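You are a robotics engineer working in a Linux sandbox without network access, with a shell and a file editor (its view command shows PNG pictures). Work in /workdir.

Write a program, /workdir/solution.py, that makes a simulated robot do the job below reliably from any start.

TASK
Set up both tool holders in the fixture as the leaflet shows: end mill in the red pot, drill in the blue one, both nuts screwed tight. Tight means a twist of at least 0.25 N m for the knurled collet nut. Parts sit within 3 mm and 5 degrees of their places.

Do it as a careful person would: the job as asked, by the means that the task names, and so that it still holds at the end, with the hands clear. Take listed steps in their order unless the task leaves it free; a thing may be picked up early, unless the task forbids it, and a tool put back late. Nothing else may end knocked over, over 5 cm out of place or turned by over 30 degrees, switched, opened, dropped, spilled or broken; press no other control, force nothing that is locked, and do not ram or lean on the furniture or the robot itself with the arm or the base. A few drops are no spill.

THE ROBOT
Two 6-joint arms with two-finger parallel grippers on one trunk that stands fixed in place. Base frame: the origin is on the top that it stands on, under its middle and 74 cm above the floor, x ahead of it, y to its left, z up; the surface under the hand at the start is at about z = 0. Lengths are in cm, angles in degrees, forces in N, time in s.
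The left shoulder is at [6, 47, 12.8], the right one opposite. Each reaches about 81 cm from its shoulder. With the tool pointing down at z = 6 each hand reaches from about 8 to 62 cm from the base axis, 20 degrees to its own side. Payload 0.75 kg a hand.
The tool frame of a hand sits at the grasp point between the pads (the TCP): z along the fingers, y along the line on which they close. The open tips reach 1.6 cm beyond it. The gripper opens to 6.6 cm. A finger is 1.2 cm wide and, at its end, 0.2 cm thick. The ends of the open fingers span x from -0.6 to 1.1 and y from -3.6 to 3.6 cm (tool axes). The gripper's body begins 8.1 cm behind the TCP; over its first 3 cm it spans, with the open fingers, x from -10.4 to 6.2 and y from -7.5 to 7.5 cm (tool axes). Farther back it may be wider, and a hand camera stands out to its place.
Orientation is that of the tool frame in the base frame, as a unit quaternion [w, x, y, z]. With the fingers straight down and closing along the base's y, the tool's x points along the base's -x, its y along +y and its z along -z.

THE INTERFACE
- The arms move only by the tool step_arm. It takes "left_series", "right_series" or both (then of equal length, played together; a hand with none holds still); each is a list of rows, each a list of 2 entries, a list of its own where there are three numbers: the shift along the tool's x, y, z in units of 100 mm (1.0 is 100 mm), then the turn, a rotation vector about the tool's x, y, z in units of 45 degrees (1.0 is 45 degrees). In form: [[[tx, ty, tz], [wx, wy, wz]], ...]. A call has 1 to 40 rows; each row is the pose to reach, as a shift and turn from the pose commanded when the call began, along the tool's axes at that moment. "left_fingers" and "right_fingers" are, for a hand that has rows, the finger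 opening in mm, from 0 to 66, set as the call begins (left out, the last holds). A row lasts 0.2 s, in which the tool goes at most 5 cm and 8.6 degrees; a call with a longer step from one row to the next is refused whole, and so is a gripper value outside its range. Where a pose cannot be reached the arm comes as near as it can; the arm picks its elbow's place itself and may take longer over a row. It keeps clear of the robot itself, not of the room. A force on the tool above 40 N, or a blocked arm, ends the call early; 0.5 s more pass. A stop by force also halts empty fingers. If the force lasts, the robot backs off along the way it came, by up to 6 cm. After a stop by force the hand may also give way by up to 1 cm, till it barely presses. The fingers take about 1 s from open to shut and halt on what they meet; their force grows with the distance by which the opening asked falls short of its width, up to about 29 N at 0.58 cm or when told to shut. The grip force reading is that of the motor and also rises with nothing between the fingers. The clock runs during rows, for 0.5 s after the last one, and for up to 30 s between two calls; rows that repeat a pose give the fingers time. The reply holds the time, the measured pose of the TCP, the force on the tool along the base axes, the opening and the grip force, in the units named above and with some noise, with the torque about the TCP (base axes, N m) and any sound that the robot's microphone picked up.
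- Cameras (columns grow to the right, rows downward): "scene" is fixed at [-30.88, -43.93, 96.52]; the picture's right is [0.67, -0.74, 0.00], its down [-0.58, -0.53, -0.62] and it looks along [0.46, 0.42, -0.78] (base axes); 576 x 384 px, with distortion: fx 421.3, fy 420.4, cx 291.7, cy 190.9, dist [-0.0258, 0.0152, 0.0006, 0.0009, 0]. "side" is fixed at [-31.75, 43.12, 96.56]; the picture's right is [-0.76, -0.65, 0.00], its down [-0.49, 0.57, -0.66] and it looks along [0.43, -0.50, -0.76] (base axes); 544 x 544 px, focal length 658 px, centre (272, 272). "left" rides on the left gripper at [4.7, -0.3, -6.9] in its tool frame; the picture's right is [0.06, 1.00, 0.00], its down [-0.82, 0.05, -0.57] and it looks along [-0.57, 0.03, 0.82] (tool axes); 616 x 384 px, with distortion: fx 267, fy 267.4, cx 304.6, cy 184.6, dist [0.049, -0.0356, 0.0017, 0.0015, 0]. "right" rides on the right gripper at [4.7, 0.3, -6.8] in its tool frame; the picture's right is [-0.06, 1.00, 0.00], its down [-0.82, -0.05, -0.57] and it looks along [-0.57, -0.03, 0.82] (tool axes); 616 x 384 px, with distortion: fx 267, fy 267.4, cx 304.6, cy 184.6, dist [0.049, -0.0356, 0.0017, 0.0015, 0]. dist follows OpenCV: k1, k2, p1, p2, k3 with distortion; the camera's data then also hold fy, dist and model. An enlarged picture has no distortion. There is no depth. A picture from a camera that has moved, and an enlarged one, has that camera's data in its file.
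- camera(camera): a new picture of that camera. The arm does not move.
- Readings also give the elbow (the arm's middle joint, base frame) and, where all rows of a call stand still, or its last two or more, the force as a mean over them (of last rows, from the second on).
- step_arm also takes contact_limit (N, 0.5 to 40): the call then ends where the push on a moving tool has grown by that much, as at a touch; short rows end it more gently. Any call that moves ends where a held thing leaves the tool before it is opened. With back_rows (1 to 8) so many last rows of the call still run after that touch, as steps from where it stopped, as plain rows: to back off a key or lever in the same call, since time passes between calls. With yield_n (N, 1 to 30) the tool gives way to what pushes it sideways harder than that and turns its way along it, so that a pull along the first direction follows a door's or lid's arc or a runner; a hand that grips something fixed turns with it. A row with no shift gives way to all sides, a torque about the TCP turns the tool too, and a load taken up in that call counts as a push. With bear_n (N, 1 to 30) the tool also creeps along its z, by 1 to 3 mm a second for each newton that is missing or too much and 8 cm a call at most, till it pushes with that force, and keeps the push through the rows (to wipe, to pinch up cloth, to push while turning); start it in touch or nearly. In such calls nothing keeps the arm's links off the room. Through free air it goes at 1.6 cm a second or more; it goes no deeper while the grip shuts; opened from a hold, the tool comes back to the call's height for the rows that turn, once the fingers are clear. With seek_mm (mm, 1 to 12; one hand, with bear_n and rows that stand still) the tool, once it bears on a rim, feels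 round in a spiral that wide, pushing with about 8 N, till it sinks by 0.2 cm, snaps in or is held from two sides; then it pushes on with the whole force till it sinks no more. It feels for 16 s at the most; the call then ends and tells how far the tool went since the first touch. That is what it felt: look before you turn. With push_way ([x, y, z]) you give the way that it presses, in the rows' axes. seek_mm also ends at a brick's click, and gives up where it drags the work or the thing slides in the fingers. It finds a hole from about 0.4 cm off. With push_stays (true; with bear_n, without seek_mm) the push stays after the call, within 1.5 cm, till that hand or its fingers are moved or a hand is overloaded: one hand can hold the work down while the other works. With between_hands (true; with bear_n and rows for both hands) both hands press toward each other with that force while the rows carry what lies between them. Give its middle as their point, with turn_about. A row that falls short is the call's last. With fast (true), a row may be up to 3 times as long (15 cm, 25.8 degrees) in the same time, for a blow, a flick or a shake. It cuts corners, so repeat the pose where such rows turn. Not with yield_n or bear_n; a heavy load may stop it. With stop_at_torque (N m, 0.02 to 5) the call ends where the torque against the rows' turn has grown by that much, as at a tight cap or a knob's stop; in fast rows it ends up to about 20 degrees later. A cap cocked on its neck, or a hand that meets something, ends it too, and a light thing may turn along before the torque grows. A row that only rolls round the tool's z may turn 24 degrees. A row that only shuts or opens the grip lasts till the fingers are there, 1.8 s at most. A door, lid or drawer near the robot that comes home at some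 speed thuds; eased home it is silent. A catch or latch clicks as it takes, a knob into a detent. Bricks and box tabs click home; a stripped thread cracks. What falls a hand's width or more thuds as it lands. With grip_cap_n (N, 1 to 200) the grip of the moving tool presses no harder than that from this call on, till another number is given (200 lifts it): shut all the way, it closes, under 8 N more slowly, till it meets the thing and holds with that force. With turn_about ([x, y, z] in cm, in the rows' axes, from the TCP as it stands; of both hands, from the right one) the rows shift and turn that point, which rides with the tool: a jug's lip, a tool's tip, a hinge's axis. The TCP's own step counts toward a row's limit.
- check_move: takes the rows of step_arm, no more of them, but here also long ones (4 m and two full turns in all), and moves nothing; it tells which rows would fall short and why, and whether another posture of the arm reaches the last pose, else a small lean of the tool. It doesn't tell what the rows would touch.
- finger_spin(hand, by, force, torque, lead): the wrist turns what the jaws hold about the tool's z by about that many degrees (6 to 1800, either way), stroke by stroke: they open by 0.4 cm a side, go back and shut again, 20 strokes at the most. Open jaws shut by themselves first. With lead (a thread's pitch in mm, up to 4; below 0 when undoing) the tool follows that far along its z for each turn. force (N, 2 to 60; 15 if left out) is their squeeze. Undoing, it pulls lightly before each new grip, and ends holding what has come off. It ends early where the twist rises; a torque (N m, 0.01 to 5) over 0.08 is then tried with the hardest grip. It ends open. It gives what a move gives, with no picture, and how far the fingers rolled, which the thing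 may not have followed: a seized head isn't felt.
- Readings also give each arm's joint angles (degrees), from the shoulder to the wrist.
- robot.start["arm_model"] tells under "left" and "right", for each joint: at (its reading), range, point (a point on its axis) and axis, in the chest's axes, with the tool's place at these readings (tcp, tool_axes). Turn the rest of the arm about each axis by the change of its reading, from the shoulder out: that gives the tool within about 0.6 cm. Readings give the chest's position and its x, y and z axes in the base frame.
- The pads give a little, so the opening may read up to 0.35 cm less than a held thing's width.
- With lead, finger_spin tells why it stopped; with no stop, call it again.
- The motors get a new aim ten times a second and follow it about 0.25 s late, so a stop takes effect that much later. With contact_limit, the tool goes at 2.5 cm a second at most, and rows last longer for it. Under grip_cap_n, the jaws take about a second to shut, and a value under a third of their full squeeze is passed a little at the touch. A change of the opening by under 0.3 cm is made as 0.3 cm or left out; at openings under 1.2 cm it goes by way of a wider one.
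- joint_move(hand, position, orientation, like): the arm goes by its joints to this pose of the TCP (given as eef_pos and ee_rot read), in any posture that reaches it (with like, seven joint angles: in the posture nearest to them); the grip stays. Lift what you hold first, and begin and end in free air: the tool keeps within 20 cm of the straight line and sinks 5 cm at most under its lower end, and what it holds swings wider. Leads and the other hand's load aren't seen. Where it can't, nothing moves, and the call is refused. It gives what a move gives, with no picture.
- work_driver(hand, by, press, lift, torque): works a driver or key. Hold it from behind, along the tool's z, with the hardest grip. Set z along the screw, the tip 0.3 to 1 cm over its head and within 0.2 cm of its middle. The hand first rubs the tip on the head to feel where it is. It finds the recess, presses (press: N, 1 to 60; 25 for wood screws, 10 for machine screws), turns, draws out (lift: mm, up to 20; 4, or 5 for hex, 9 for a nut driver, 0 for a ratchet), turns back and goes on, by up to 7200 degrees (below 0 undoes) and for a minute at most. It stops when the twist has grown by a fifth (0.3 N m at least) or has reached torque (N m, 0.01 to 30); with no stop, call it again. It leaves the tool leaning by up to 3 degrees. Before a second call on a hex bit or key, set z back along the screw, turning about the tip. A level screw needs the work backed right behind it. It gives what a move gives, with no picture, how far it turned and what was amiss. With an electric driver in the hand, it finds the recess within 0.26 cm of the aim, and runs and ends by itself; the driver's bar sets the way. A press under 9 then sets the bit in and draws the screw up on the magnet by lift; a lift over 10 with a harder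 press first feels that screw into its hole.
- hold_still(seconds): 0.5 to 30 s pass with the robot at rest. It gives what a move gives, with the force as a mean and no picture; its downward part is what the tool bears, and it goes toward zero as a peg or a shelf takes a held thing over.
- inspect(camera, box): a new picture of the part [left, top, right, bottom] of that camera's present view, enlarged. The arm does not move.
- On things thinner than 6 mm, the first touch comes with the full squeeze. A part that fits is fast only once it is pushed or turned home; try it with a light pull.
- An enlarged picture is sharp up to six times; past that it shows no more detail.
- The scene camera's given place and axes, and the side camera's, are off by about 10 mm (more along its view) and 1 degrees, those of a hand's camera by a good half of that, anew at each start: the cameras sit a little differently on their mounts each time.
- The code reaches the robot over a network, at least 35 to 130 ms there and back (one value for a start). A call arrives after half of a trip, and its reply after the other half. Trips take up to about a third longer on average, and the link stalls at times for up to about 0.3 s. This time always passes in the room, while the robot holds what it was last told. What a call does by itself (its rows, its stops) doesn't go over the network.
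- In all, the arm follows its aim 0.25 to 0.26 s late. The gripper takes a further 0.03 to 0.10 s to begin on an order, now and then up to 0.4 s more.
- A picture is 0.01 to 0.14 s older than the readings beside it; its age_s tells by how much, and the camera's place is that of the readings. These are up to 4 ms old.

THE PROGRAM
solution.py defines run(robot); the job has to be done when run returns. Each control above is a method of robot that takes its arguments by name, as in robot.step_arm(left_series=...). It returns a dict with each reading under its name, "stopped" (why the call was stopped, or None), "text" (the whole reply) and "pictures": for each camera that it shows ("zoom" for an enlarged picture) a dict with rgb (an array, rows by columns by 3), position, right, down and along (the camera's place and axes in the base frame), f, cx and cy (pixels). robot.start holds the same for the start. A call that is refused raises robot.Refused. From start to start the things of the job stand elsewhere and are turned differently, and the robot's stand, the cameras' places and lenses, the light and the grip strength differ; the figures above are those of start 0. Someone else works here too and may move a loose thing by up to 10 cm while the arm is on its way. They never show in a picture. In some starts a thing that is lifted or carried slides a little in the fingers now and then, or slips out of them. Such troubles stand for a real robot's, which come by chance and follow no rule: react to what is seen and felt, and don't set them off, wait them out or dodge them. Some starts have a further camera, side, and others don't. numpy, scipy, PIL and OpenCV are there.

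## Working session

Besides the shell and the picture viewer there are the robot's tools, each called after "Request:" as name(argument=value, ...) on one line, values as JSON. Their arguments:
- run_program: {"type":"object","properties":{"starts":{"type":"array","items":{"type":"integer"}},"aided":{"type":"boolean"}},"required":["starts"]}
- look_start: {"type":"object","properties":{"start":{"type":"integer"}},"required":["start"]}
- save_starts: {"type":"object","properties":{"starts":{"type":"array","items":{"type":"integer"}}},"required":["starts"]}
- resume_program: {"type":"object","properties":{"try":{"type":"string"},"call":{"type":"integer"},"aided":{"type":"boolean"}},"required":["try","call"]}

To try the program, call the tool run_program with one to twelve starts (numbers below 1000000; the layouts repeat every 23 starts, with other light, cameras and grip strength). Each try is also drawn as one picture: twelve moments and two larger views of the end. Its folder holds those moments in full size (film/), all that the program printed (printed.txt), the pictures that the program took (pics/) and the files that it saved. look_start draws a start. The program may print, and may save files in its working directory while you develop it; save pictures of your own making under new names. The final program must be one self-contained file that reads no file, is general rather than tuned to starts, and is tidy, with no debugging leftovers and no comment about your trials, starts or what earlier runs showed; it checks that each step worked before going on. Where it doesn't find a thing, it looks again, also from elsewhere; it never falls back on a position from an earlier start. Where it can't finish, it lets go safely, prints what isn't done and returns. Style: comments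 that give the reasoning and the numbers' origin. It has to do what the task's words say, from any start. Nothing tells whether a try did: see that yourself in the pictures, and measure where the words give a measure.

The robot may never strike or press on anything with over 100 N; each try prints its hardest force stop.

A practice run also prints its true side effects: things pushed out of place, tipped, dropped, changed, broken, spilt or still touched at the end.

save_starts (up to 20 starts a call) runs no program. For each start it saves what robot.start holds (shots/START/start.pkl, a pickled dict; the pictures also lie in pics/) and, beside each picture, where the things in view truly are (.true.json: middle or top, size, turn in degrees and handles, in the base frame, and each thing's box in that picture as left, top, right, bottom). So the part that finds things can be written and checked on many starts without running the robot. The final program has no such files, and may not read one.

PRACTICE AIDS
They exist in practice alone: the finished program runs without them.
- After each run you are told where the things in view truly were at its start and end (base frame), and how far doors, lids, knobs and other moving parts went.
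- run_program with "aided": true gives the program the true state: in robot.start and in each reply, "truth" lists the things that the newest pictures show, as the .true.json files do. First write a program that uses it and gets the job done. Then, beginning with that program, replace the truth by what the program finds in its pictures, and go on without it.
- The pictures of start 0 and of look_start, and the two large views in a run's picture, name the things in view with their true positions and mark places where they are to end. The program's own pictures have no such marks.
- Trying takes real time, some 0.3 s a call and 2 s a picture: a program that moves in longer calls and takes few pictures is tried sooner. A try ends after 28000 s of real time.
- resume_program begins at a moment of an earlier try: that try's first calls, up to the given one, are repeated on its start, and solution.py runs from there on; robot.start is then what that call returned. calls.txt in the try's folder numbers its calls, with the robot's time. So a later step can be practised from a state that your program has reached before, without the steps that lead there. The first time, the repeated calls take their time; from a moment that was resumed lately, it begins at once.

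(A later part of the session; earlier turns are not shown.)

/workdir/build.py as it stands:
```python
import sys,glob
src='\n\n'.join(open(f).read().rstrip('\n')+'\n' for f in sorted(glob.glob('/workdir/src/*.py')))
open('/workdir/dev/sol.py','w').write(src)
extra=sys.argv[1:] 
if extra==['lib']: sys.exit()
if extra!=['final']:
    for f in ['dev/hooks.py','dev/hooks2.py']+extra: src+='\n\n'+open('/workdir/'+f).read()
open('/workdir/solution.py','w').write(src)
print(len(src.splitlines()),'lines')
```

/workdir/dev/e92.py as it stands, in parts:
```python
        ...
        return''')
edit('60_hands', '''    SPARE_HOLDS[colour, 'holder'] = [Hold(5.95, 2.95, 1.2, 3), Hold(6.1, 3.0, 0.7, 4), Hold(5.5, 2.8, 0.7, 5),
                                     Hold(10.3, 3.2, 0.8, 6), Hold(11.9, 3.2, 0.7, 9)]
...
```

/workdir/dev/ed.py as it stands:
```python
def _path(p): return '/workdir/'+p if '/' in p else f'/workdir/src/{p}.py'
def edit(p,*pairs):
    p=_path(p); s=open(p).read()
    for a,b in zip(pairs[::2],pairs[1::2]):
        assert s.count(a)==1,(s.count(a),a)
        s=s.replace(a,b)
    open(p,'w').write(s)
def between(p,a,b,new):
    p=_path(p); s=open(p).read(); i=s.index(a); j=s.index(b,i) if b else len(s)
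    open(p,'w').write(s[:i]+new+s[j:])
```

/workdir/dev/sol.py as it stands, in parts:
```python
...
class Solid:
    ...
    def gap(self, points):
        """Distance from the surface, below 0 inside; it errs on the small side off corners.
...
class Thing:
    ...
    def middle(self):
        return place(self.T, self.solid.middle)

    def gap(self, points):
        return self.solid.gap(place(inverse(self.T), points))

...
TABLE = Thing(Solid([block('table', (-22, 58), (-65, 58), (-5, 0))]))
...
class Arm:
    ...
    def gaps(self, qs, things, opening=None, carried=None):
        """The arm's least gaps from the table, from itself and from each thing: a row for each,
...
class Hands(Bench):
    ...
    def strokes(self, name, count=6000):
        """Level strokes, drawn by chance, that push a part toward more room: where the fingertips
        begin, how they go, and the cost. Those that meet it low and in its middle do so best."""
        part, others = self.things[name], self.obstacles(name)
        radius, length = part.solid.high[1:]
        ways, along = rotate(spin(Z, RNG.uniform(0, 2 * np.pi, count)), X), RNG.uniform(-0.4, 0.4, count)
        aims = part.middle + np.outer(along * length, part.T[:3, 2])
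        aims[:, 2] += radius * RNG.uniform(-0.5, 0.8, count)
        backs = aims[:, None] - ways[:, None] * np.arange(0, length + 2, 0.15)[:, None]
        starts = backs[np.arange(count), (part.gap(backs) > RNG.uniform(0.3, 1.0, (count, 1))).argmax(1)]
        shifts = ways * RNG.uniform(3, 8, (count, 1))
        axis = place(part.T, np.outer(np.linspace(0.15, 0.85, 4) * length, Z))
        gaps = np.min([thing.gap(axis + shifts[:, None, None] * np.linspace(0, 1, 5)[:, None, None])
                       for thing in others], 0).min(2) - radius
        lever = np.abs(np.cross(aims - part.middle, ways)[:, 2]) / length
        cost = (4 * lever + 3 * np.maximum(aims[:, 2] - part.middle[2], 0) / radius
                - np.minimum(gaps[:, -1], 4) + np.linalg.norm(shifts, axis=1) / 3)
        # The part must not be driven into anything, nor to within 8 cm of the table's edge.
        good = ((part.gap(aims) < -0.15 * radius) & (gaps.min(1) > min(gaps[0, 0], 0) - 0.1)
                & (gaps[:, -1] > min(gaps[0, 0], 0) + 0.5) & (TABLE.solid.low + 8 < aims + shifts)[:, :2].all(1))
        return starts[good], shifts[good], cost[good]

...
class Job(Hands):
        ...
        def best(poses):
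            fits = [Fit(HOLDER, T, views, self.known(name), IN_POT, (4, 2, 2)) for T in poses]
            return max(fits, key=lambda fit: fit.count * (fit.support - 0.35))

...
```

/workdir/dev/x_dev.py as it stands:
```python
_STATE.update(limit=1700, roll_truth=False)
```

```bash
cd /workdir; awk '/PUSH from \[ 29.5/{f=1} /PUSH to \[ 39.32/{f=0} f' runs/041_start56/log.txt | grep -v -E "  go " | cut -c1-170 | head -90; grep -l "left the tool" runs/03[45]_start5[68]/log.txt
```

```text
[ 39  130.4 c   55] PRINT PUSH from [ 29.5  -31.92   0.4 ] gap 5.96
[ 39  130.4 c   55] TOWARD [-0.93  0.36  0.  ] 5.956965923081151 1.3293664067429942
[ 39  130.4 c   58] stroke_for right [(array([ 1.24, -0.48, -0.05]), array([-6.54,  2.51,  0.  ]), 41)]
[ 41  145.2 c   59] look 16 right tcp [ 36.15 -33.89   6.96] q [ 15.  26.  94.  13.  98. 141.] anch False (0.0, 0, 0.0)
[ 41  145.2 c   60] confirm True [ 30.3  -27.84   0.4 ] tilt 90.0 (0.51, 170, 0.1) TRUE d [ 0.13 -0.26  0.  ] tilt 90
[ 42  146.7 c   60] fingers [0] -> 0.0 26.0 z 6.89
[ 44  150.5 c   60] settle 0.05 miss [ 0.04 -0.02  0.03] n 1
[ 46  157.4 c   60] spot ('blue', 'cutter') False None None
[ 48  161.2 c   60] look 17 right tcp [ 29.78 -22.88  24.65] q [ 36.  15.  74.  17. 121. 110.] anch False (0.0, 0, 0.0)
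[ 48  161.2 c   61] spot ('blue', 'cutter') False (array([  9.15, -28.37,   1.44]), 120) None
[ 50  166.0 c   62] look 18 right tcp [ 18.91 -35.79  15.12] q [  1. -30. 141.  30.  87. 145.] anch False (0.7, 20, 0.11)
[ 50  166.0 c   63] spot ('blue', 'cutter') False None None
[ 52  170.6 c   63] look 19 right tcp [ 31.16 -45.93  14.15] q [-31.  -4. 129.  41.  88. 141.] anch True (0.84, 281, 0.24)
[ 52  170.6 c   65] spot ('blue', 'cutter') False (array([ 23.34, -29.16,   0.75]), 94) None
[ 54  181.2 c   66] look 20 right tcp [ 21.17 -38.45  14.23] q [  7. -37. 141.  17.  76. -65.] anch True (0.82, 321, 0.02)
[ 54  181.2 c   68] spot ('blue', 'cutter') False (array([ 38.27, -34.63,   1.65]), 122) None
[ 56  186.9 c   69] look 21 right tcp [ 33.87 -36.13  15.58] q [ 22. -22. 128.  -4.  54. -81.] anch True (0.81, 311, 0.07)
[ 56  186.9 c   72] spot ('blue', 'cutter') False (array([ 24.8 , -25.45,   0.72]), 94) None
[ 58  193.5 c   73] look 22 right tcp [ 31.11 -27.62  16.98] q [  35.   -2.  104.    3.   86. -120.] anch True (0.87, 141, 0.13)
[ 58  193.5 c   76] spot ('blue', 'cutter') False (array([ 24.43, -27.03,   1.18]), 108) None
[ 60  200.7 c   77] look 23 right tcp [ 19.94 -28.91  29.57] q [ 71. -22. 102. -25. 105. -42.] anch True (0.88, 434, 0.07)
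[ 60  200.7 c   81] spot ('blue', 'cutter') False (array([ 23.57, -29.05,   0.88]), 90) None
[ 62  208.8 c   82] look 24 right tcp [ 29.65 -35.16  13.66] q [  20.   -3.  114.    6.   87. -123.] anch True (0.82, 108, 0.1)
[ 62  208.8 c   86] spot ('blue', 'cutter') False (array([ 23.54, -29.1 ,   0.97]), 90) None
[ 64  216.8 c   87] look 25 right tcp [ 26.32 -33.71  14.39] q [ 27. -11. 120.   6.  84. -62.] anch True (0.84, 429, 0.05)
[ 64  216.8 c   92] spot ('blue', 'cutter') False (array([ 23.39, -29.14,   0.84]), 95) None
[ 66  226.1 c   93] look 26 right tcp [ 25.65 -21.17  15.95] q [  65.   13.   93.  -22.  102. -107.] anch False (0.0, 0, 0.0)
[ 66  226.1 c   98] spot ('blue', 'cutter') False None None
[ 68  234.6 c   98] look 27 right tcp [  7.38 -21.84  29.68] q [102. -12.  93. -23. 112. -46.] anch True (0.87, 248, 0.09)
[ 68  234.6 c  104] spot ('blue', 'cutter') False (array([ 24.32, -26.8 ,   0.88]), 95) None
[ 70  244.4 c  105] look 28 right tcp [ 31.21 -15.08  17.47] q [  59.   32.   60.  -19.  120. -123.] anch False (0.85, 39, 0.05)
[ 70  244.4 c  112] spot ('blue', 'cutter') False (array([ 24.11, -27.07,   0.74]), 94) None
[ 72  254.2 c  113] look 29 right tcp [ 32.45 -23.35  17.29] q [  42.   10.   89.   -3.   96. -123.] anch True (0.76, 104, 0.1)
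[ 72  254.2 c  120] spot ('blue', 'cutter') False (array([12.32, -4.63, 17.95]), 64) None
[ 74  265.5 c  121] look 30 right tcp [19.56 -4.9  27.12] q [  62.   10.   72.   22.   90. -152.] anch True (0.8, 253, 0.19)
[ 74  265.5 c  129] spot ('blue', 'cutter') False (array([ 20.35, -18.05,   1.  ]), 94) None
[ 76  282.2 c  130] look 31 right tcp [ 13.7  -36.41  19.62] q [-12. -52. 144.  34. 103.   6.] anch True (0.83, 355, 0.15)
[ 76  282.2 c  138] spot ('blue', 'cutter') False (array([ 20.03, -17.94,   1.11]), 95) None
[ 78  294.2 c  139] look 32 right tcp [ 15.99 -14.38  14.44] q [ 79.   9.  96. -13.  90.  75.] anch True (0.74, 108, 0.1)
[ 78  294.2 c  146] spot ('blue', 'cutter') False (array([ 20.33, -18.08,   1.13]), 95) None
[ 80  305.4 c  147] look 33 right tcp [ 17.86 -10.08  17.44] q [ 79.  16.  81. -15.  98. 133.] anch False (0.96, 23, 0.06)
[ 80  305.4 c  154] spot ('blue', 'cutter') False (array([ 24.09, -27.13,   0.7 ]), 97) None
[ 82  319.1 c  155] look 34 right tcp [ 23.67 -30.12  16.09] q [ 40. -23. 126.   2.  73. -40.] anch True (0.88, 361, 0.11)
[ 82  319.1 c  162] spot ('blue', 'cutter') False (array([ 24.96, -25.14,   0.9 ]), 99) None
[ 84  330.5 c  163] look 35 right tcp [  3.55 -23.24  23.52] q [ 98.  -1.  96.  -6. 120.  27.] anch True (0.89, 283, 0.01)
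[ 84  330.5 c  171] spot ('blue', 'cutter') False (array([18.49,  9.93,  1.66]), 115) None
[ 87  346.6 c  171] look 36 left tcp [23.58 13.29 19.23] q [-58.   6.  91.  -9.  84.  43.] anch True (0.83, 396, 0.12)
[ 87  346.6 c  180] spot ('blue', 'cutter') False None None
[ 89  358.3 c  180] look 37 left tcp [37.56 36.19 26.45] q [-29.   1.  83.  18. 105.  91.] anch True (0.9, 129, 0.17)
[ 89  358.3 c  188] spot ('blue', 'cutter') False (array([25.74, 14.52,  0.95]), 91) None
[ 91  370.0 c  188] look 38 left tcp [32.77 24.92 18.67] q [-29.  -3. 104. -19.  78. 164.] anch True (0.87, 266, 0.26)
[ 91  370.0 c  196] spot ('blue', 'cutter') False None None
[ 93  381.5 c  197] look 39 left tcp [45.04 41.71 28.87] q [ -0.  -0.  81. -15.  88. 143.] anch True (0.83, 376, 0.17)
[ 93  381.5 c  206] spot ('blue', 'cutter') False None None
[ 95  397.1 c  206] look 40 left tcp [32.89 27.57 27.37] q [-28.  -2.  85. -13. 101. -71.] anch False (0.0, 0, 0.0)
[ 95  397.1 c  214] spot ('blue', 'cutter') False None None
[ 97  409.4 c  215] look 41 left tcp [-9.65 20.91 25.42] q [-108.   -5.   95.  -20.   98.  -98.] anch False (0.55, 20, 0.05)
[ 97  409.4 c  223] spot ('blue', 'cutter') False None None
[ 99  420.9 c  224] look 42 left tcp [-23.08  27.28  28.95] q [-148.   14.   63.    5.  121. -123.] anch True (0.75, 304, 0.26)
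[ 99  420.9 c  232] spot ('blue', 'cutter') False None None
[101  432.3 c  233] look 43 left tcp [-26.55  36.66  16.85] q [-154.   28.   76.  -16.  121. -100.] anch False (0.82, 11, 0.02)
[101  432.3 c  240] spot ('blue', 'cutter') False None None
[104  453.6 c  243] look 44 right tcp [  2.78 -34.81  17.31] q [ 49. -28. 142.  29. 106. -21.] anch False (0.0, 0, 0.0)
[104  453.6 c  251] spot ('blue', 'cutter') False None None
[106  464.7 c  252] look 45 right tcp [ 18.87 -53.38  20.44] q [  -8.  -18.  121.  -17.  113. -124.] anch False (0.97, 36, 0.09)
[106  464.7 c  260] spot ('blue', 'cutter') False None None
[108  476.8 c  262] look 46 right tcp [  0.96 -61.22  23.29] q [ -79.  -30.  122.  -27.  109. -151.] anch False (0.31, 235, 0.19)
[108  476.8 c  269] spot ('blue', 'cutter') False (array([ 38.34, -38.46,   0.4 ]), 93) None
[110  488.9 c  270] look 47 right tcp [ 29.61 -50.07  10.14] q [-40. -12. 141.  41.  71. -72.] anch False (0.0, 0, 0.0)
[110  488.9 c  278] spot ('blue', 'cutter') True (array([ 39.32, -34.31,   0.4 ]), 90) (0.54, 290, 0.04)
[110  488.9 c  278] find ('blue', 'cutter') [ 39.32 -34.31   0.4 ] [ 40.8  -30.49   0.4 ] tilt 90.0
runs/035_start56/log.txt
```

```bash
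cd /workdir/dev; python3 - <<'E'
from ed import *
edit('60_hands', """        begin, how they go, and the cost. Those that meet it low and in its middle do so best.\"\"\"
""", """        begin, how they go, and the cost. The best meet it low and in its middle, and do not set
        it rolling.\"\"\"
""",
"""        cost = (4 * lever + 3 * np.maximum(aims[:, 2] - part.middle[2], 0) / radius
                - np.minimum(gaps[:, -1], 4) + np.linalg.norm(shifts, axis=1) / 3)
""", """        rolling = np.abs(np.cross(part.T[:3, 2], ways)[:, 2])
        cost = (4 * lever + 3 * rolling + 3 * np.maximum(aims[:, 2] - part.middle[2], 0) / radius
                - np.minimum(gaps[:, -1], 4) + np.linalg.norm(shifts, axis=1) / 3)
""",
"""        good = ((part.gap(aims) < -0.15 * radius) & (gaps.min(1) > min(gaps[0, 0], 0) - 0.1)
                & (gaps[:, -1] > min(gaps[0, 0], 0) + 0.5) & (TABLE.solid.low + 8 < aims + shifts)[:, :2].all(1))
""", """        now, inland = min(gaps[0, 0], 0), (aims + shifts > TABLE.solid.low + 8)[:, :2].all(1)
        good = (part.gap(aims) < -0.15 * radius) & (gaps.min(1) > now - 0.1) & (gaps[:, -1] > now + 0.5) & inland
""")
E
cd ..; awk 'length>110{print FILENAME": "FNR": "length": "$0}' src/*.py
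```

```text
src/60_hands.py: 408: 113:         good = (part.gap(aims) < -0.15 * radius) & (gaps.min(1) > now - 0.1) & (gaps[:, -1] > now + 0.5) & inland
```

```bash
cd /workdir/dev; python3 - <<'E'
from ed import *
edit('60_hands', """        now, inland = min(gaps[0, 0], 0), (aims + shifts > TABLE.solid.low + 8)[:, :2].all(1)
        good = (part.gap(aims) < -0.15 * radius) & (gaps.min(1) > now - 0.1) & (gaps[:, -1] > now + 0.5) & inland
""", """        gain, inland = gaps - min(gaps[0, 0], 0), (aims + shifts > TABLE.solid.low + 8)[:, :2].all(1)
        good = (part.gap(aims) < -0.15 * radius) & (gain.min(1) > -0.1) & (gain[:, -1] > 0.5) & inland
""")
E
cd ..; python3 build.py lib; cd dev; python3 t81.py | tail -6; cd ..; python3 build.py dev/x_dev.py
```

```text
0 0 gap 0.77 True [('right', array([2.6 , 0.2 , 0.14]), array([-4.81, -0.41,  0.  ]))] True 1.7
0 -0.3 gap 1.07 True [('right', array([ 2.48, -0.09, -0.59]), array([-6.86,  0.37,  0.  ]))] True 1.8
0 -0.6 gap 1.37 True [('right', array([2.74, 0.03, 0.37]), array([-6.46, -0.1 ,  0.  ]))] True 1.9
180 0 gap 0.77 True [('right', array([ 2.75,  0.8 , -0.23]), array([-3.22, -0.79,  0.  ]))] True 1.9
180 -0.3 gap 1.07 True [('right', array([2.62, 0.03, 0.23]), array([-7.65, -0.13,  0.  ]))] True 2.2
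180 -0.6 gap 1.37 True [('right', array([-2.46,  0.42,  0.23]), array([ 3.36, -0.6 ,  0.  ]))] True 1.9
2634 lines
```

Request:
run_program(starts=[136,119,120,123,126,137], aided=true)

```text
start 136: the program ran to its end; ended at 858 s after 366 calls; force stops 0; side effects: none; picture: runs/042_start136/film.png
truly, at the start (base frame, cm): tightening fixture middle [17.0, -4.0, 5.0], turned 102.0 degrees; tool holder middle [11.7, 7.2, 2.3], turned -88.0 degrees; red collet middle [28.1, -24.4, 1.7], turned 116.0 degrees; end mill middle [22.5, -23.8, 4.9], turned -91.0 degrees; tool holder middle [31.4, 17.9, 2.1], turned 175.0 degrees; blue collet middle [9.3, -30.5, 2.5], turned -91.0 degrees; twist drill middle [22.3, -30.8, 4.9], turned -91.0 degrees; knurled collet nut middle [16.1, -23.6, 3.3], turned -91.0 degrees; knurled collet nut middle [15.9, -30.6, 3.3], turned -91.0 degrees; collet board middle [15.6, -27.1, 1.2], turned -91.0 degrees; taper stand middle [18.1, 19.7, 4.3], turned -87.0 degrees
truly, at the end (base frame, cm): tightening fixture middle [17.0, -4.0, 5.0], turned 102.0 degrees; tool holder middle [16.1, 0.4, 8.4], turned -80.0 degrees; red collet middle [17.9, -8.5, 14.3], turned 151.0 degrees; end mill middle [17.9, -8.5, 15.5], turned -75.0 degrees; tool holder middle [17.9, -8.5, 8.4], turned 100.0 degrees; blue collet middle [16.1, 0.4, 14.3], turned -42.0 degrees; twist drill middle [16.1, 0.4, 15.5], turned -72.0 degrees; knurled collet nut middle [17.9, -8.5, 15.0], turned -84.0 degrees; knurled collet nut middle [16.1, 0.4, 15.0], turned -82.0 degrees; collet board middle [15.6, -27.1, 1.2], turned -91.0 degrees; taper stand middle [18.1, 19.7, 4.3], turned -87.0 degrees
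Both tool holders are set up.

start 119: the program ran to its end; ended at 905 s after 416 calls; force stops 0; side effects: none; picture: runs/042_start119/film.png
truly, at the start (base frame, cm): tightening fixture middle [18.5, -3.8, 5.0], turned 104.0 degrees; tool holder middle [7.7, 11.9, 6.5], turned -36.0 degrees; red collet middle [7.3, -25.8, 2.5], turned -75.0 degrees; end mill middle [19.8, -22.3, 4.9], turned -75.0 degrees; tool holder middle [16.2, 34.7, 2.1], turned 16.0 degrees; blue collet middle [9.1, -32.5, 2.5], turned -75.0 degrees; twist drill middle [21.7, -29.1, 4.9], turned -75.0 degrees; knurled collet nut middle [13.6, -24.0, 3.3], turned -75.0 degrees; knurled collet nut middle [15.5, -30.8, 3.3], turned -75.0 degrees; collet board middle [14.2, -27.5, 1.2], turned -75.0 degrees; tool set leaflet middle [45.4, -2.7, 13.3], turned -89.0 degrees
truly, at the end (base frame, cm): tightening fixture middle [18.5, -3.8, 5.0], turned 104.0 degrees; tool holder middle [19.6, -8.1, 8.4], turned 103.0 degrees; red collet middle [19.6, -8.1, 14.3], turned -89.0 degrees; end mill middle [19.6, -8.1, 15.5], turned -50.0 degrees; tool holder middle [17.4, 0.6, 8.4], turned -77.0 degrees; blue collet middle [17.4, 0.6, 14.3], turned -166.0 degrees; twist drill middle [17.4, 0.6, 15.5], turned -46.0 degrees; knurled collet nut middle [19.6, -8.1, 15.0], turned -76.0 degrees; knurled collet nut middle [17.4, 0.6, 15.0], turned -87.0 degrees; collet board middle [14.2, -27.5, 1.2], turned -75.0 degrees
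Both tool holders are set up.

start 120: the program ran to its end; ended at 897 s after 409 calls; force stops 0; side effects: none; picture: runs/042_start120/film.png
truly, at the start (base frame, cm): tightening fixture middle [13.0, -4.0, 5.0], turned -90.0 degrees; tool holder middle [5.0, 24.9, 2.3], turned -131.0 degrees; red collet middle [6.7, -24.4, 1.7], turned -62.0 degrees; end mill middle [24.3, -21.5, 4.9], turned -90.0 degrees; tool holder middle [13.9, 10.8, 2.1], turned 73.0 degrees; blue collet middle [26.3, -33.0, 1.7], turned -172.0 degrees; twist drill middle [24.3, -28.5, 4.9], turned -90.0 degrees; knurled collet nut middle [17.9, -21.5, 3.3], turned -90.0 degrees; knurled collet nut middle [17.9, -28.5, 3.3], turned -90.0 degrees; collet board middle [17.5, -25.0, 1.2], turned -90.0 degrees; tool set leaflet middle [42.3, -0.5, 13.3], turned -96.0 degrees; taper stand middle [19.7, 16.2, 4.3], turned -100.0 degrees
truly, at the end (base frame, cm): tightening fixture middle [13.0, -4.0, 5.0], turned -90.0 degrees; tool holder middle [13.0, -8.5, 8.4], turned 89.0 degrees; red collet middle [13.0, 0.5, 14.3], turned -71.0 degrees; end mill middle [13.0, 0.5, 15.5], turned -72.0 degrees; tool holder middle [13.0, 0.5, 8.4], turned 89.0 degrees; blue collet middle [13.0, -8.5, 14.3], turned 179.0 degrees; twist drill middle [13.0, -8.5, 15.5], turned -82.0 degrees; knurled collet nut middle [13.0, 0.5, 15.0], turned 28.0 degrees; knurled collet nut middle [13.0, -8.5, 15.0], turned -82.0 degrees; collet board middle [17.5, -25.0, 1.2], turned -90.0 degrees
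Both tool holders are set up.

start 123: the program ran to its end; ended at 915 s after 413 calls; force stops 0; side effects: none; picture: runs/042_start123/film.png
truly, at the start (base frame, cm): tightening fixture middle [17.2, -2.6, 5.0], turned 67.0 degrees; tool holder middle [10.3, 20.9, 2.4], turned -87.0 degrees; red collet middle [8.1, -22.2, 2.5], turned -83.0 degrees; end mill middle [21.0, -20.7, 4.9], turned -83.0 degrees; tool holder middle [22.7, 15.8, 8.0], turned -87.0 degrees; blue collet middle [23.9, -32.0, 1.7], turned -158.0 degrees; twist drill middle [21.8, -27.6, 4.9], turned -83.0 degrees; knurled collet nut middle [14.6, -21.4, 3.3], turned -83.0 degrees; knurled collet nut middle [15.4, -28.3, 3.3], turned -83.0 degrees; tool set leaflet middle [39.8, -16.2, 13.3], turned -85.0 degrees; collet board middle [14.6, -24.9, 1.2], turned -83.0 degrees
truly, at the end (base frame, cm): tightening fixture middle [17.2, -2.6, 5.0], turned 67.0 degrees; tool holder middle [19.0, 1.5, 8.4], turned -115.0 degrees; red collet middle [15.4, -6.7, 14.3], turned -91.0 degrees; end mill middle [15.4, -6.7, 15.5], turned -65.0 degrees; tool holder middle [15.4, -6.7, 8.4], turned -115.0 degrees; blue collet middle [19.0, 1.5, 14.3], turned -174.0 degrees; twist drill middle [19.0, 1.5, 15.5], turned -56.0 degrees; knurled collet nut middle [15.4, -6.7, 15.0], turned -99.0 degrees; knurled collet nut middle [19.0, 1.5, 15.0], turned -94.0 degrees; tool set leaflet middle [39.8, -16.2, 13.3], turned -85.0 degrees; collet board middle [14.7, -24.9, 1.2], turned -83.0 degrees
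Both tool holders are set up.

start 126: the program ran to its end; ended at 918 s after 411 calls; force stops 0; side effects: none; picture: runs/042_start126/film.png
truly, at the start (base frame, cm): tightening fixture middle [18.4, -4.1, 5.0], turned -177.0 degrees; tool holder middle [7.9, 4.5, 2.1], turned -23.0 degrees; red collet middle [12.4, -16.8, 1.7], turned 105.0 degrees; end mill middle [25.2, -22.3, 4.9], turned -94.0 degrees; tool holder middle [20.2, 16.7, 8.0], turned -78.0 degrees; blue collet middle [4.9, -25.6, 1.1], turned 169.0 degrees; twist drill middle [24.7, -29.3, 4.9], turned -94.0 degrees; knurled collet nut middle [18.8, -21.9, 3.3], turned -94.0 degrees; knurled collet nut middle [18.3, -28.8, 3.3], turned -94.0 degrees; collet board middle [18.2, -25.3, 1.2], turned -94.0 degrees; tool set leaflet middle [44.9, -11.8, 13.3], turned -93.0 degrees; taper stand middle [16.1, 15.8, 4.3], turned -78.0 degrees
truly, at the end (base frame, cm): tightening fixture middle [18.4, -4.1, 5.0], turned -177.0 degrees; tool holder middle [13.9, -4.3, 8.4], turned 2.0 degrees; red collet middle [22.8, -3.9, 14.3], turned 143.0 degrees; end mill middle [22.9, -3.9, 15.5], turned -73.0 degrees; tool holder middle [22.9, -3.9, 8.4], turned -178.0 degrees; blue collet middle [13.9, -4.3, 14.3], turned 161.0 degrees; twist drill middle [13.9, -4.3, 15.5], turned -93.0 degrees; knurled collet nut middle [22.9, -3.9, 15.0], turned -87.0 degrees; knurled collet nut middle [13.9, -4.3, 15.0], turned -90.0 degrees; tool set leaflet middle [44.9, -11.8, 13.3], turned -93.0 degrees; collet board middle [18.2, -25.3, 1.2], turned -94.0 degrees
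Both tool holders are set up.

start 137: the program ran to its end; ended at 801 s after 352 calls; force stops 0; side effects: none; picture: runs/042_start137/film.png
truly, at the start (base frame, cm): tightening fixture middle [13.0, -4.0, 5.0], turned -90.0 degrees; tool holder middle [11.3, 31.9, 2.1], turned 166.0 degrees; red collet middle [9.5, -21.7, 2.5], turned -106.0 degrees; end mill middle [22.0, -25.4, 4.9], turned -106.0 degrees; tool holder middle [20.5, 18.2, 3.4], turned -30.0 degrees; blue collet middle [7.5, -28.4, 2.5], turned -106.0 degrees; twist drill middle [20.0, -32.1, 4.9], turned -106.0 degrees; knurled collet nut middle [15.8, -23.6, 3.3], turned -106.0 degrees; knurled collet nut middle [13.9, -30.3, 3.3], turned -106.0 degrees; tool set leaflet middle [40.3, -13.5, 13.3], turned -90.0 degrees; collet board middle [14.5, -26.8, 1.2], turned -106.0 degrees
truly, at the end (base frame, cm): tightening fixture middle [13.0, -4.0, 5.0], turned -90.0 degrees; tool holder middle [13.0, 0.5, 8.4], turned -91.0 degrees; red collet middle [13.0, 0.5, 14.3], turned -104.0 degrees; end mill middle [13.0, 0.5, 15.5], turned -91.0 degrees; tool holder middle [13.0, -8.5, 8.4], turned -91.0 degrees; blue collet middle [13.0, -8.5, 14.3], turned -75.0 degrees; twist drill middle [13.0, -8.5, 15.5], turned -78.0 degrees; knurled collet nut middle [13.0, 0.5, 15.0], turned -91.0 degrees; knurled collet nut middle [13.0, -8.5, 15.0], turned -151.0 degrees; tool set leaflet middle [40.3, -13.5, 13.3], turned -90.0 degrees; collet board middle [14.5, -26.8, 1.2], turned -106.0 degrees
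Both tool holders are set up.
```

```bash
cd /workdir; for s in 136 119 120 123 126 137; do echo == $s; grep -E "PRINT|!!|Trace|Error" runs/042_start$s/log.txt | grep -v "torque" | cut -c1-190; grep -E "\] inspect \('\w+', 'holder" runs/042_start$s/log.txt | cut -c1-200; done
```

```text
== 136
[284  651.8 c  125] PRINT the nut for the red pot holds 0.50 N m by the reading
[359  843.0 c  133] PRINT the nut for the blue pot holds 0.49 N m by the reading
[366  857.5 c  134] PRINT Both tool holders are set up.
[ 46  168.7 c   69] inspect ('red', 'holder') True [ 0.01 -0.06  2.67] tilt 0.3 yaw -70 (0.77, 466, 0.08) ag 0.56 TRUE foot 2.8 off 0.5 tilt 0 yaw -70 fix [17.0, -4.0] 102.0
[ 72  208.5 c   73] inspect ('red', 'holder') True [-0.01 -0.01  1.84] tilt 0.3 yaw -1 (0.79, 473, 0.4) ag 9.00 TRUE foot 1.9 off 0.4 tilt 0 yaw -1 fix [17.0, -4.0] 102.0
[114  306.1 c   90] inspect ('blue', 'holder') True [0.19 0.05 2.74] tilt 0.5 yaw 46 (0.75, 469, 0.07) ag 0.78 TRUE foot 2.8 off 0.2 tilt 0 yaw 46 fix [17.0, -4.0] 102.0
[134  341.4 c   93] inspect ('blue', 'holder') True [ 0.03 -0.06  1.84] tilt 0.4 yaw -1 (0.81, 477, 0.19) ag 9.00 TRUE foot 1.9 off 0.3 tilt 0 yaw -1 fix [17.0, -4.0] 102.0
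== 119
[218  465.2 c  113] PRINT the drill did not go in
[321  690.7 c  123] PRINT the nut for the red pot holds 0.51 N m by the reading
[409  888.9 c  130] PRINT the nut for the blue pot holds 0.49 N m by the reading
[416  904.6 c  132] PRINT Both tool holders are set up.
[ 56  183.8 c   76] inspect ('red', 'holder') True [0.13 0.16 2.67] tilt 0.1 yaw -73 (0.72, 471, 0.1) ag 0.72 TRUE foot 2.8 off 0.1 tilt 0 yaw -72 fix [18.5, -3.8] 104.0
[ 80  222.5 c   79] inspect ('red', 'holder') True [0.05 0.03 1.84] tilt 0.2 yaw -1 (0.75, 456, 0.24) ag 9.00 TRUE foot 1.9 off 0.2 tilt 0 yaw 0 fix [18.5, -3.8] 104.0
[103  280.5 c   88] inspect ('blue', 'holder') True [-0.09  0.04  2.75] tilt 0.4 yaw -30 (0.7, 459, 0.03) ag 9.00 TRUE foot 2.8 off 0.3 tilt 0 yaw -29 fix [18.5, -3.8] 104.0
[139  331.5 c   91] inspect ('blue', 'holder') True [0.07 0.01 1.88] tilt 0.4 yaw -0 (0.72, 432, 0.15) ag 9.00 TRUE foot 1.9 off 0.3 tilt 0 yaw 1 fix [18.5, -3.8] 104.0
== 120
[ 34  146.1 c   83] PRINT the holder for the blue pot is no longer where it was
[291  646.0 c  140] PRINT the nut for the blue pot holds 0.49 N m by the reading
[402  881.7 c  148] PRINT the nut for the red pot holds 0.52 N m by the reading
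[409  896.6 c  150] PRINT Both tool holders are set up.
[ 58  199.6 c   93] inspect ('blue', 'holder') True [0.03 0.12 2.69] tilt 0.7 yaw -42 (0.74, 453, 0.08) ag 0.70 TRUE foot 2.8 off 0.5 tilt 0 yaw -42 fix [13.0, -4.0] -90.0
[ 83  236.7 c   97] inspect ('blue', 'holder') True [-0.09  0.03  1.86] tilt 0.4 yaw 1 (0.73, 443, 0.23) ag 9.00 TRUE foot 1.9 off 0.4 tilt 0 yaw 0 fix [13.0, -4.0] -90.0
[104  286.1 c  104] inspect ('red', 'holder') True [-0.1   0.06  2.65] tilt 0.5 yaw -50 (0.69, 448, 0.09) ag 9.00 TRUE foot 2.8 off 0.3 tilt 0 yaw -50 fix [13.0, -4.0] -90.0
[127  322.0 c  108] inspect ('red', 'holder') True [-0.04 -0.01  1.84] tilt 0.4 yaw 0 (0.74, 438, 0.27) ag 9.00 TRUE foot 1.9 off 0.3 tilt 0 yaw 1 fix [13.0, -4.0] -90.0
== 123
[321  704.2 c  136] PRINT the nut for the red pot holds 0.49 N m by the reading
[406  900.2 c  143] PRINT the nut for the blue pot holds 0.49 N m by the reading
[413  915.0 c  145] PRINT Both tool holders are set up.
[ 52  186.3 c   81] inspect ('red', 'holder') True [0.02 0.24 2.71] tilt 0.5 yaw 31 (0.74, 466, 0.08) ag 0.65 TRUE foot 2.8 off 0.7 tilt 0 yaw 30 fix [17.2, -2.6] 67.0
[ 85  233.2 c   85] inspect ('red', 'holder') True [0.05 0.07 1.77] tilt 0.5 yaw -0 (0.58, 451, 0.38) ag 9.00 TRUE foot 1.9 off 0.6 tilt 0 yaw -1 fix [17.2, -2.6] 67.0
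[128  336.6 c  101] inspect ('blue', 'holder') True [-0.17  0.19  2.68] tilt 0.4 yaw -21 (0.73, 465, 0.06) ag 0.67 TRUE foot 2.8 off 0.8 tilt 0 yaw -21 fix [17.2, -2.6] 67.0
[161  381.5 c  105] inspect ('blue', 'holder') True [0.06 0.04 1.82] tilt 0.3 yaw 1 (0.73, 452, 0.18) ag 9.00 TRUE foot 1.9 off 0.5 tilt 0 yaw 0 fix [17.2, -2.6] 67.0
== 126
[ 91  278.2 c   93] PRINT the holder for the blue pot is no longer where it was
[332  731.1 c  139] PRINT the nut for the red pot holds 0.49 N m by the reading
[404  904.0 c  146] PRINT the nut for the blue pot holds 0.49 N m by the reading
[411  917.7 c  148] PRINT Both tool holders are set up.
[ 49  179.5 c   77] inspect ('red', 'holder') True [-0.07  0.03  2.69] tilt 0.4 yaw 80 (0.74, 455, 0.17) ag 0.85 TRUE foot 2.8 off 0.7 tilt 0 yaw 80 fix [18.4, -4.1] -177.0
[ 69  217.6 c   80] inspect ('red', 'holder') True [-0.02 -0.09  1.75] tilt 0.4 yaw -0 (0.78, 469, 0.32) ag 9.00 TRUE foot 1.9 off 0.6 tilt 0 yaw 0 fix [18.4, -4.1] -177.0
[116  337.6 c  104] inspect ('blue', 'holder') True [ 0.03 -0.25  2.66] tilt 0.4 yaw 75 (0.75, 463, 0.06) ag 0.90 TRUE foot 2.8 off 0.6 tilt 0 yaw 75 fix [18.4, -4.1] -177.0
[142  382.1 c  108] inspect ('blue', 'holder') True [-0.03 -0.1   1.86] tilt 0.5 yaw -0 (0.76, 455, 0.11) ag 9.00 TRUE foot 1.9 off 0.6 tilt 0 yaw 0 fix [18.4, -4.1] -177.0
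== 137
[ 81  206.5 c   72] PRINT the holder for the red pot is no longer where it was
[281  622.6 c  120] PRINT the nut for the blue pot holds 0.50 N m by the reading
[345  786.9 c  128] PRINT the nut for the red pot holds 0.48 N m by the reading
[352  800.7 c  129] PRINT Both tool holders are set up.
[ 51  157.0 c   67] inspect ('blue', 'holder') True [-0.01 -0.14  2.68] tilt 0.5 yaw -20 (0.78, 468, 0.03) ag 0.57 TRUE foot 2.8 off 0.3 tilt 0 yaw -20 fix [13.0, -4.0] -90.0
[ 78  195.7 c   71] inspect ('blue', 'holder') True [-0.08 -0.04  1.79] tilt 0.3 yaw -0 (0.77, 451, 0.29) ag 9.00 TRUE foot 1.9 off 0.5 tilt 0 yaw 0 fix [13.0, -4.0] -90.0
[107  268.6 c   86] inspect ('red', 'holder') True [-0.02 -0.09  2.68] tilt 0.6 yaw -21 (0.79, 467, 0.08) ag 0.39 TRUE foot 2.8 off 0.2 tilt 0 yaw -21 fix [13.0, -4.0] -90.0
[134  310.8 c   90] inspect ('red', 'holder') True [-0.06  0.01  1.87] tilt 0.6 yaw -1 (0.77, 451, 0.26) ag 9.00 TRUE foot 1.9 off 0.4 tilt 0 yaw 0 fix [13.0, -4.0] -90.0
```

Request:
run_program(starts=[141,144,145,148,152,153], aided=true)

```text
start 141: the program ran to its end; ended at 942 s after 429 calls; force stops 0; side effects: none; picture: runs/043_start141/film.png
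truly, at the start (base frame, cm): tightening fixture middle [13.0, -4.0, 5.0], turned -90.0 degrees; tool holder middle [8.2, 14.1, 6.4], turned 140.0 degrees; red collet middle [28.0, -32.4, 1.7], turned -37.0 degrees; end mill middle [22.9, -22.8, 4.9], turned -88.0 degrees; tool holder middle [13.5, 9.2, 2.0], turned 108.0 degrees; blue collet middle [10.2, -30.3, 2.5], turned -88.0 degrees; twist drill middle [23.2, -29.8, 4.9], turned -88.0 degrees; knurled collet nut middle [16.5, -23.1, 3.3], turned -88.0 degrees; knurled collet nut middle [16.8, -30.1, 3.3], turned -88.0 degrees; collet board middle [16.2, -26.6, 1.2], turned -88.0 degrees
truly, at the end (base frame, cm): tightening fixture middle [13.3, -4.4, 5.0], turned -92.0 degrees; tool holder middle [13.2, -8.9, 8.4], turned -93.0 degrees; red collet middle [13.5, 0.1, 14.3], turned 19.0 degrees; end mill middle [13.5, 0.1, 15.5], turned -65.0 degrees; tool holder middle [13.5, 0.1, 8.4], turned -93.0 degrees; blue collet middle [13.2, -8.9, 14.3], turned -34.0 degrees; twist drill middle [13.2, -8.9, 15.5], turned -70.0 degrees; knurled collet nut middle [13.5, 0.1, 15.0], turned -107.0 degrees; knurled collet nut middle [13.2, -8.9, 15.0], turned -91.0 degrees; collet board middle [16.2, -26.6, 1.2], turned -88.0 degrees
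Both tool holders are set up.

start 144: the program ran to its end; ended at 1052 s after 438 calls; force stops 0; side effects: none; picture: runs/043_start144/film.png
truly, at the start (base frame, cm): tightening fixture middle [15.5, -6.8, 5.0], turned -90.0 degrees; tool holder middle [10.1, 13.9, 3.1], turned -69.0 degrees; red collet middle [12.8, -22.6, 2.5], turned -86.0 degrees; end mill middle [25.7, -21.7, 4.9], turned -86.0 degrees; tool holder middle [29.2, 13.2, 2.3], turned 1.0 degrees; blue collet middle [13.2, -29.5, 2.5], turned -86.0 degrees; twist drill middle [26.2, -28.7, 4.9], turned -86.0 degrees; knurled collet nut middle [19.4, -22.1, 3.3], turned -86.0 degrees; knurled collet nut middle [19.8, -29.1, 3.3], turned -86.0 degrees; collet board middle [19.2, -25.6, 1.2], turned -86.0 degrees; tool set leaflet middle [42.7, -8.5, 13.3], turned -88.0 degrees
truly, at the end (base frame, cm): tightening fixture middle [15.5, -6.8, 5.0], turned -90.0 degrees; tool holder middle [15.5, -2.3, 8.4], turned 89.0 degrees; red collet middle [15.5, -2.3, 14.3], turned -26.0 degrees; end mill middle [15.5, -2.3, 15.5], turned -61.0 degrees; tool holder middle [15.5, -11.3, 8.4], turned -91.0 degrees; blue collet middle [15.5, -11.3, 14.3], turned -80.0 degrees; twist drill middle [15.5, -11.3, 15.5], turned -59.0 degrees; knurled collet nut middle [15.5, -11.3, 15.0], turned -75.0 degrees; knurled collet nut middle [15.5, -2.3, 15.0], turned -147.0 degrees; collet board middle [19.2, -25.6, 1.2], turned -86.0 degrees; tool set leaflet middle [42.7, -8.5, 13.3], turned -88.0 degrees
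Both tool holders are set up.

start 145: the program ran to its end; ended at 887 s after 401 calls; force stops 0; side effects: none; picture: runs/043_start145/film.png
truly, at the start (base frame, cm): tightening fixture middle [13.0, -4.0, 5.0], turned -90.0 degrees; tool holder middle [-3.6, 24.7, 2.1], turned -121.0 degrees; red collet middle [9.3, -20.3, 2.5], turned -89.0 degrees; end mill middle [22.3, -20.0, 4.9], turned -89.0 degrees; tool holder middle [25.3, 12.3, 6.5], turned -65.0 degrees; blue collet middle [12.2, -33.0, 1.7], turned -157.0 degrees; twist drill middle [22.5, -27.0, 4.9], turned -89.0 degrees; knurled collet nut middle [15.9, -20.1, 3.3], turned -89.0 degrees; knurled collet nut middle [16.1, -27.1, 3.3], turned -89.0 degrees; collet board middle [15.6, -23.6, 1.2], turned -89.0 degrees; taper stand middle [16.2, 14.3, 4.3], turned -95.0 degrees
truly, at the end (base frame, cm): tightening fixture middle [13.0, -4.0, 5.0], turned -90.0 degrees; tool holder middle [13.0, -8.5, 8.4], turned -91.0 degrees; red collet middle [13.0, 0.5, 14.3], turned -135.0 degrees; end mill middle [13.0, 0.5, 15.5], turned -67.0 degrees; tool holder middle [13.0, 0.5, 8.4], turned -91.0 degrees; blue collet middle [13.0, -8.4, 14.3], turned 2.0 degrees; twist drill middle [13.0, -8.5, 15.5], turned -86.0 degrees; knurled collet nut middle [13.0, 0.5, 15.0], turned -68.0 degrees; knurled collet nut middle [13.0, -8.5, 15.0], turned -87.0 degrees; collet board middle [15.6, -23.6, 1.2], turned -89.0 degrees
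Both tool holders are set up.

start 148: the program ran to its end; ended at 883 s after 384 calls; force stops 0; side effects: none; picture: runs/043_start148/film.png
truly, at the start (base frame, cm): tightening fixture middle [18.3, -3.6, 5.0], turned 14.0 degrees; tool holder middle [16.6, 11.3, 3.1], turned -144.0 degrees; red collet middle [11.2, -18.1, 2.5], turned -111.0 degrees; end mill middle [23.3, -22.8, 4.9], turned -111.0 degrees; tool holder middle [24.9, 9.9, 2.5], turned 139.0 degrees; blue collet middle [8.7, -24.6, 2.5], turned -111.0 degrees; twist drill middle [20.8, -29.3, 4.9], turned -111.0 degrees; knurled collet nut middle [17.4, -20.5, 3.3], turned -111.0 degrees; knurled collet nut middle [14.8, -27.0, 3.3], turned -111.0 degrees; collet board middle [15.7, -23.6, 1.2], turned -111.0 degrees; taper stand middle [17.0, 15.5, 4.3], turned -90.0 degrees
truly, at the end (base frame, cm): tightening fixture middle [18.3, -3.6, 5.0], turned 14.0 degrees; tool holder middle [22.7, -2.5, 8.4], turned 13.0 degrees; red collet middle [13.9, -4.7, 14.3], turned -110.0 degrees; end mill middle [13.9, -4.7, 15.5], turned -83.0 degrees; tool holder middle [13.9, -4.7, 8.4], turned -167.0 degrees; blue collet middle [22.7, -2.5, 14.3], turned -123.0 degrees; twist drill middle [22.7, -2.4, 15.5], turned -106.0 degrees; knurled collet nut middle [13.9, -4.7, 15.0], turned -112.0 degrees; knurled collet nut middle [22.7, -2.5, 15.0], turned -91.0 degrees; collet board middle [15.7, -23.6, 1.2], turned -111.0 degrees
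Both tool holders are set up.

start 152: the program ran to its end; ended at 960 s after 406 calls; force stops 0; side effects: none; picture: runs/043_start152/film.png
truly, at the start (base frame, cm): tightening fixture middle [13.0, -4.0, 5.0], turned -90.0 degrees; tool holder middle [10.9, 17.1, 6.5], turned 69.0 degrees; red collet middle [9.2, -25.5, 2.5], turned -82.0 degrees; end mill middle [22.0, -23.7, 4.9], turned -82.0 degrees; tool holder middle [18.9, 10.4, 2.3], turned 85.0 degrees; blue collet middle [10.1, -32.4, 2.5], turned -82.0 degrees; twist drill middle [23.0, -30.6, 4.9], turned -82.0 degrees; knurled collet nut middle [15.7, -24.6, 3.3], turned -82.0 degrees; knurled collet nut middle [16.7, -31.5, 3.3], turned -82.0 degrees; collet board middle [15.8, -28.1, 1.2], turned -82.0 degrees; tool set leaflet middle [45.2, -17.6, 13.3], turned -91.0 degrees; taper stand middle [20.1, 16.0, 4.3], turned -102.0 degrees
truly, at the end (base frame, cm): tightening fixture middle [13.0, -4.0, 5.0], turned -90.0 degrees; tool holder middle [13.0, -8.5, 8.4], turned 89.0 degrees; red collet middle [13.0, 0.5, 14.3], turned -86.0 degrees; end mill middle [13.0, 0.5, 15.5], turned -57.0 degrees; tool holder middle [13.0, 0.5, 8.4], turned 89.0 degrees; blue collet middle [13.0, -8.5, 14.3], turned -82.0 degrees; twist drill middle [13.0, -8.5, 15.5], turned -46.0 degrees; knurled collet nut middle [13.0, 0.5, 15.0], turned -81.0 degrees; knurled collet nut middle [13.0, -8.5, 15.0], turned -69.0 degrees; tool set leaflet middle [45.2, -17.6, 13.3], turned -91.0 degrees; collet board middle [15.8, -28.1, 1.2], turned -82.0 degrees
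Both tool holders are set up.

start 153: the program ran to its end; ended at 938 s after 411 calls; force stops 0; side effects: none; picture: runs/043_start153/film.png
truly, at the start (base frame, cm): tightening fixture middle [13.0, -4.0, 5.0], turned -90.0 degrees; tool holder middle [12.3, 20.1, 6.4], turned 117.0 degrees; red collet middle [9.9, -24.1, 2.5], turned -97.0 degrees; end mill middle [22.8, -25.7, 4.9], turned -97.0 degrees; tool holder middle [26.6, 32.5, 2.1], turned 153.0 degrees; blue collet middle [9.1, -31.0, 2.5], turned -97.0 degrees; twist drill middle [22.0, -32.6, 4.9], turned -97.0 degrees; knurled collet nut middle [16.5, -24.9, 3.3], turned -97.0 degrees; knurled collet nut middle [15.6, -31.9, 3.3], turned -97.0 degrees; collet board middle [15.6, -28.3, 1.2], turned -97.0 degrees; taper stand middle [16.9, 15.5, 4.3], turned -88.0 degrees
truly, at the end (base frame, cm): tightening fixture middle [13.0, -4.0, 5.0], turned -90.0 degrees; tool holder middle [13.0, -8.5, 8.4], turned -91.0 degrees; red collet middle [13.0, 0.5, 14.3], turned -95.0 degrees; end mill middle [13.0, 0.4, 15.5], turned -71.0 degrees; tool holder middle [13.0, 0.5, 8.4], turned -91.0 degrees; blue collet middle [13.0, -8.5, 14.3], turned -94.0 degrees; twist drill middle [13.0, -8.5, 15.5], turned -72.0 degrees; knurled collet nut middle [13.0, 0.5, 15.0], turned 23.0 degrees; knurled collet nut middle [13.0, -8.5, 15.0], turned -136.0 degrees; collet board middle [15.6, -28.3, 1.2], turned -97.0 degrees
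Both tool holders are set up.
```

```bash
cd /workdir; for s in 141 144 145 148 152 153; do echo == $s; grep -E "PRINT|!!|Trace|Error|shift_fix" runs/043_start$s/log.txt | grep -v "torque" | cut -c1-190; done
```

```text
== 141
[ 85  261.4 c   86] PRINT the holder for the red pot has not gone in straight
[ 99  296.3 c   90] shift_fixture [13.43 -4.42] -92.4 TRUE [(array([13.3, -4.4,  5. ]), 0, -92.0)]
[317  711.0 c  126] PRINT the nut for the blue pot holds 0.49 N m by the reading
[342  749.6 c  131] PRINT the nut for the red pot cannot be lined up
[422  926.2 c  135] PRINT the nut for the red pot holds 0.48 N m by the reading
[429  941.6 c  137] PRINT Both tool holders are set up.
== 144
[ 32  145.2 c   76] PRINT the holder for the blue pot is no longer where it was
[334  818.1 c  188] PRINT the nut for the blue pot holds 0.48 N m by the reading
[345  839.6 c  191] !! step_arm stopped in row 6 (right hand): the held thing left the tool; the commanded pose is now the measured one []
[345  839.6 c  191] PRINT the right arm was stopped (stopped in row 6 (right hand): the held thing left the tool; the commanded pose is now the measured one)
[348  842.9 c  191] PRINT the nut for the red pot slipped out of the fingers
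[431 1036.2 c  201] PRINT the nut for the red pot holds 0.50 N m by the reading
[438 1051.5 c  203] PRINT Both tool holders are set up.
== 145
[296  649.0 c  123] PRINT the nut for the blue pot holds 0.48 N m by the reading
[310  674.2 c  127] !! step_arm stopped in row 5 (right hand): the held thing left the tool; the commanded pose is now the measured one []
[310  674.2 c  127] PRINT the right arm was stopped (stopped in row 5 (right hand): the held thing left the tool; the commanded pose is now the measured one)
[313  677.3 c  127] PRINT the nut for the red pot slipped out of the fingers
[330  709.8 c  136] PRINT the fixture is not to be seen where it was
[394  868.4 c  140] PRINT the nut for the red pot holds 0.52 N m by the reading
[401  886.7 c  142] PRINT Both tool holders are set up.
== 148
[302  686.3 c  118] PRINT the nut for the red pot holds 0.49 N m by the reading
[377  869.1 c  126] PRINT the nut for the blue pot holds 0.49 N m by the reading
[384  883.0 c  128] PRINT Both tool holders are set up.
== 152
[300  717.5 c  133] PRINT the nut for the blue pot holds 0.49 N m by the reading
[312  740.0 c  136] !! step_arm stopped in row 6 (right hand): the held thing left the tool; the commanded pose is now the measured one []
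[312  740.0 c  136] PRINT the right arm was stopped (stopped in row 6 (right hand): the held thing left the tool; the commanded pose is now the measured one)
[315  743.3 c  136] PRINT the nut for the red pot slipped out of the fingers
[399  945.5 c  146] PRINT the nut for the red pot holds 0.48 N m by the reading
[406  959.9 c  148] PRINT Both tool holders are set up.
== 153
[ 97  290.4 c  107] PRINT no clear way for the left arm
[201  472.7 c  133] PRINT the drill has not gone in straight
[332  738.2 c  148] PRINT the nut for the blue pot holds 0.49 N m by the reading
[404  922.9 c  155] PRINT the nut for the red pot holds 0.50 N m by the reading
[411  937.7 c  157] PRINT Both tool holders are set up.
```

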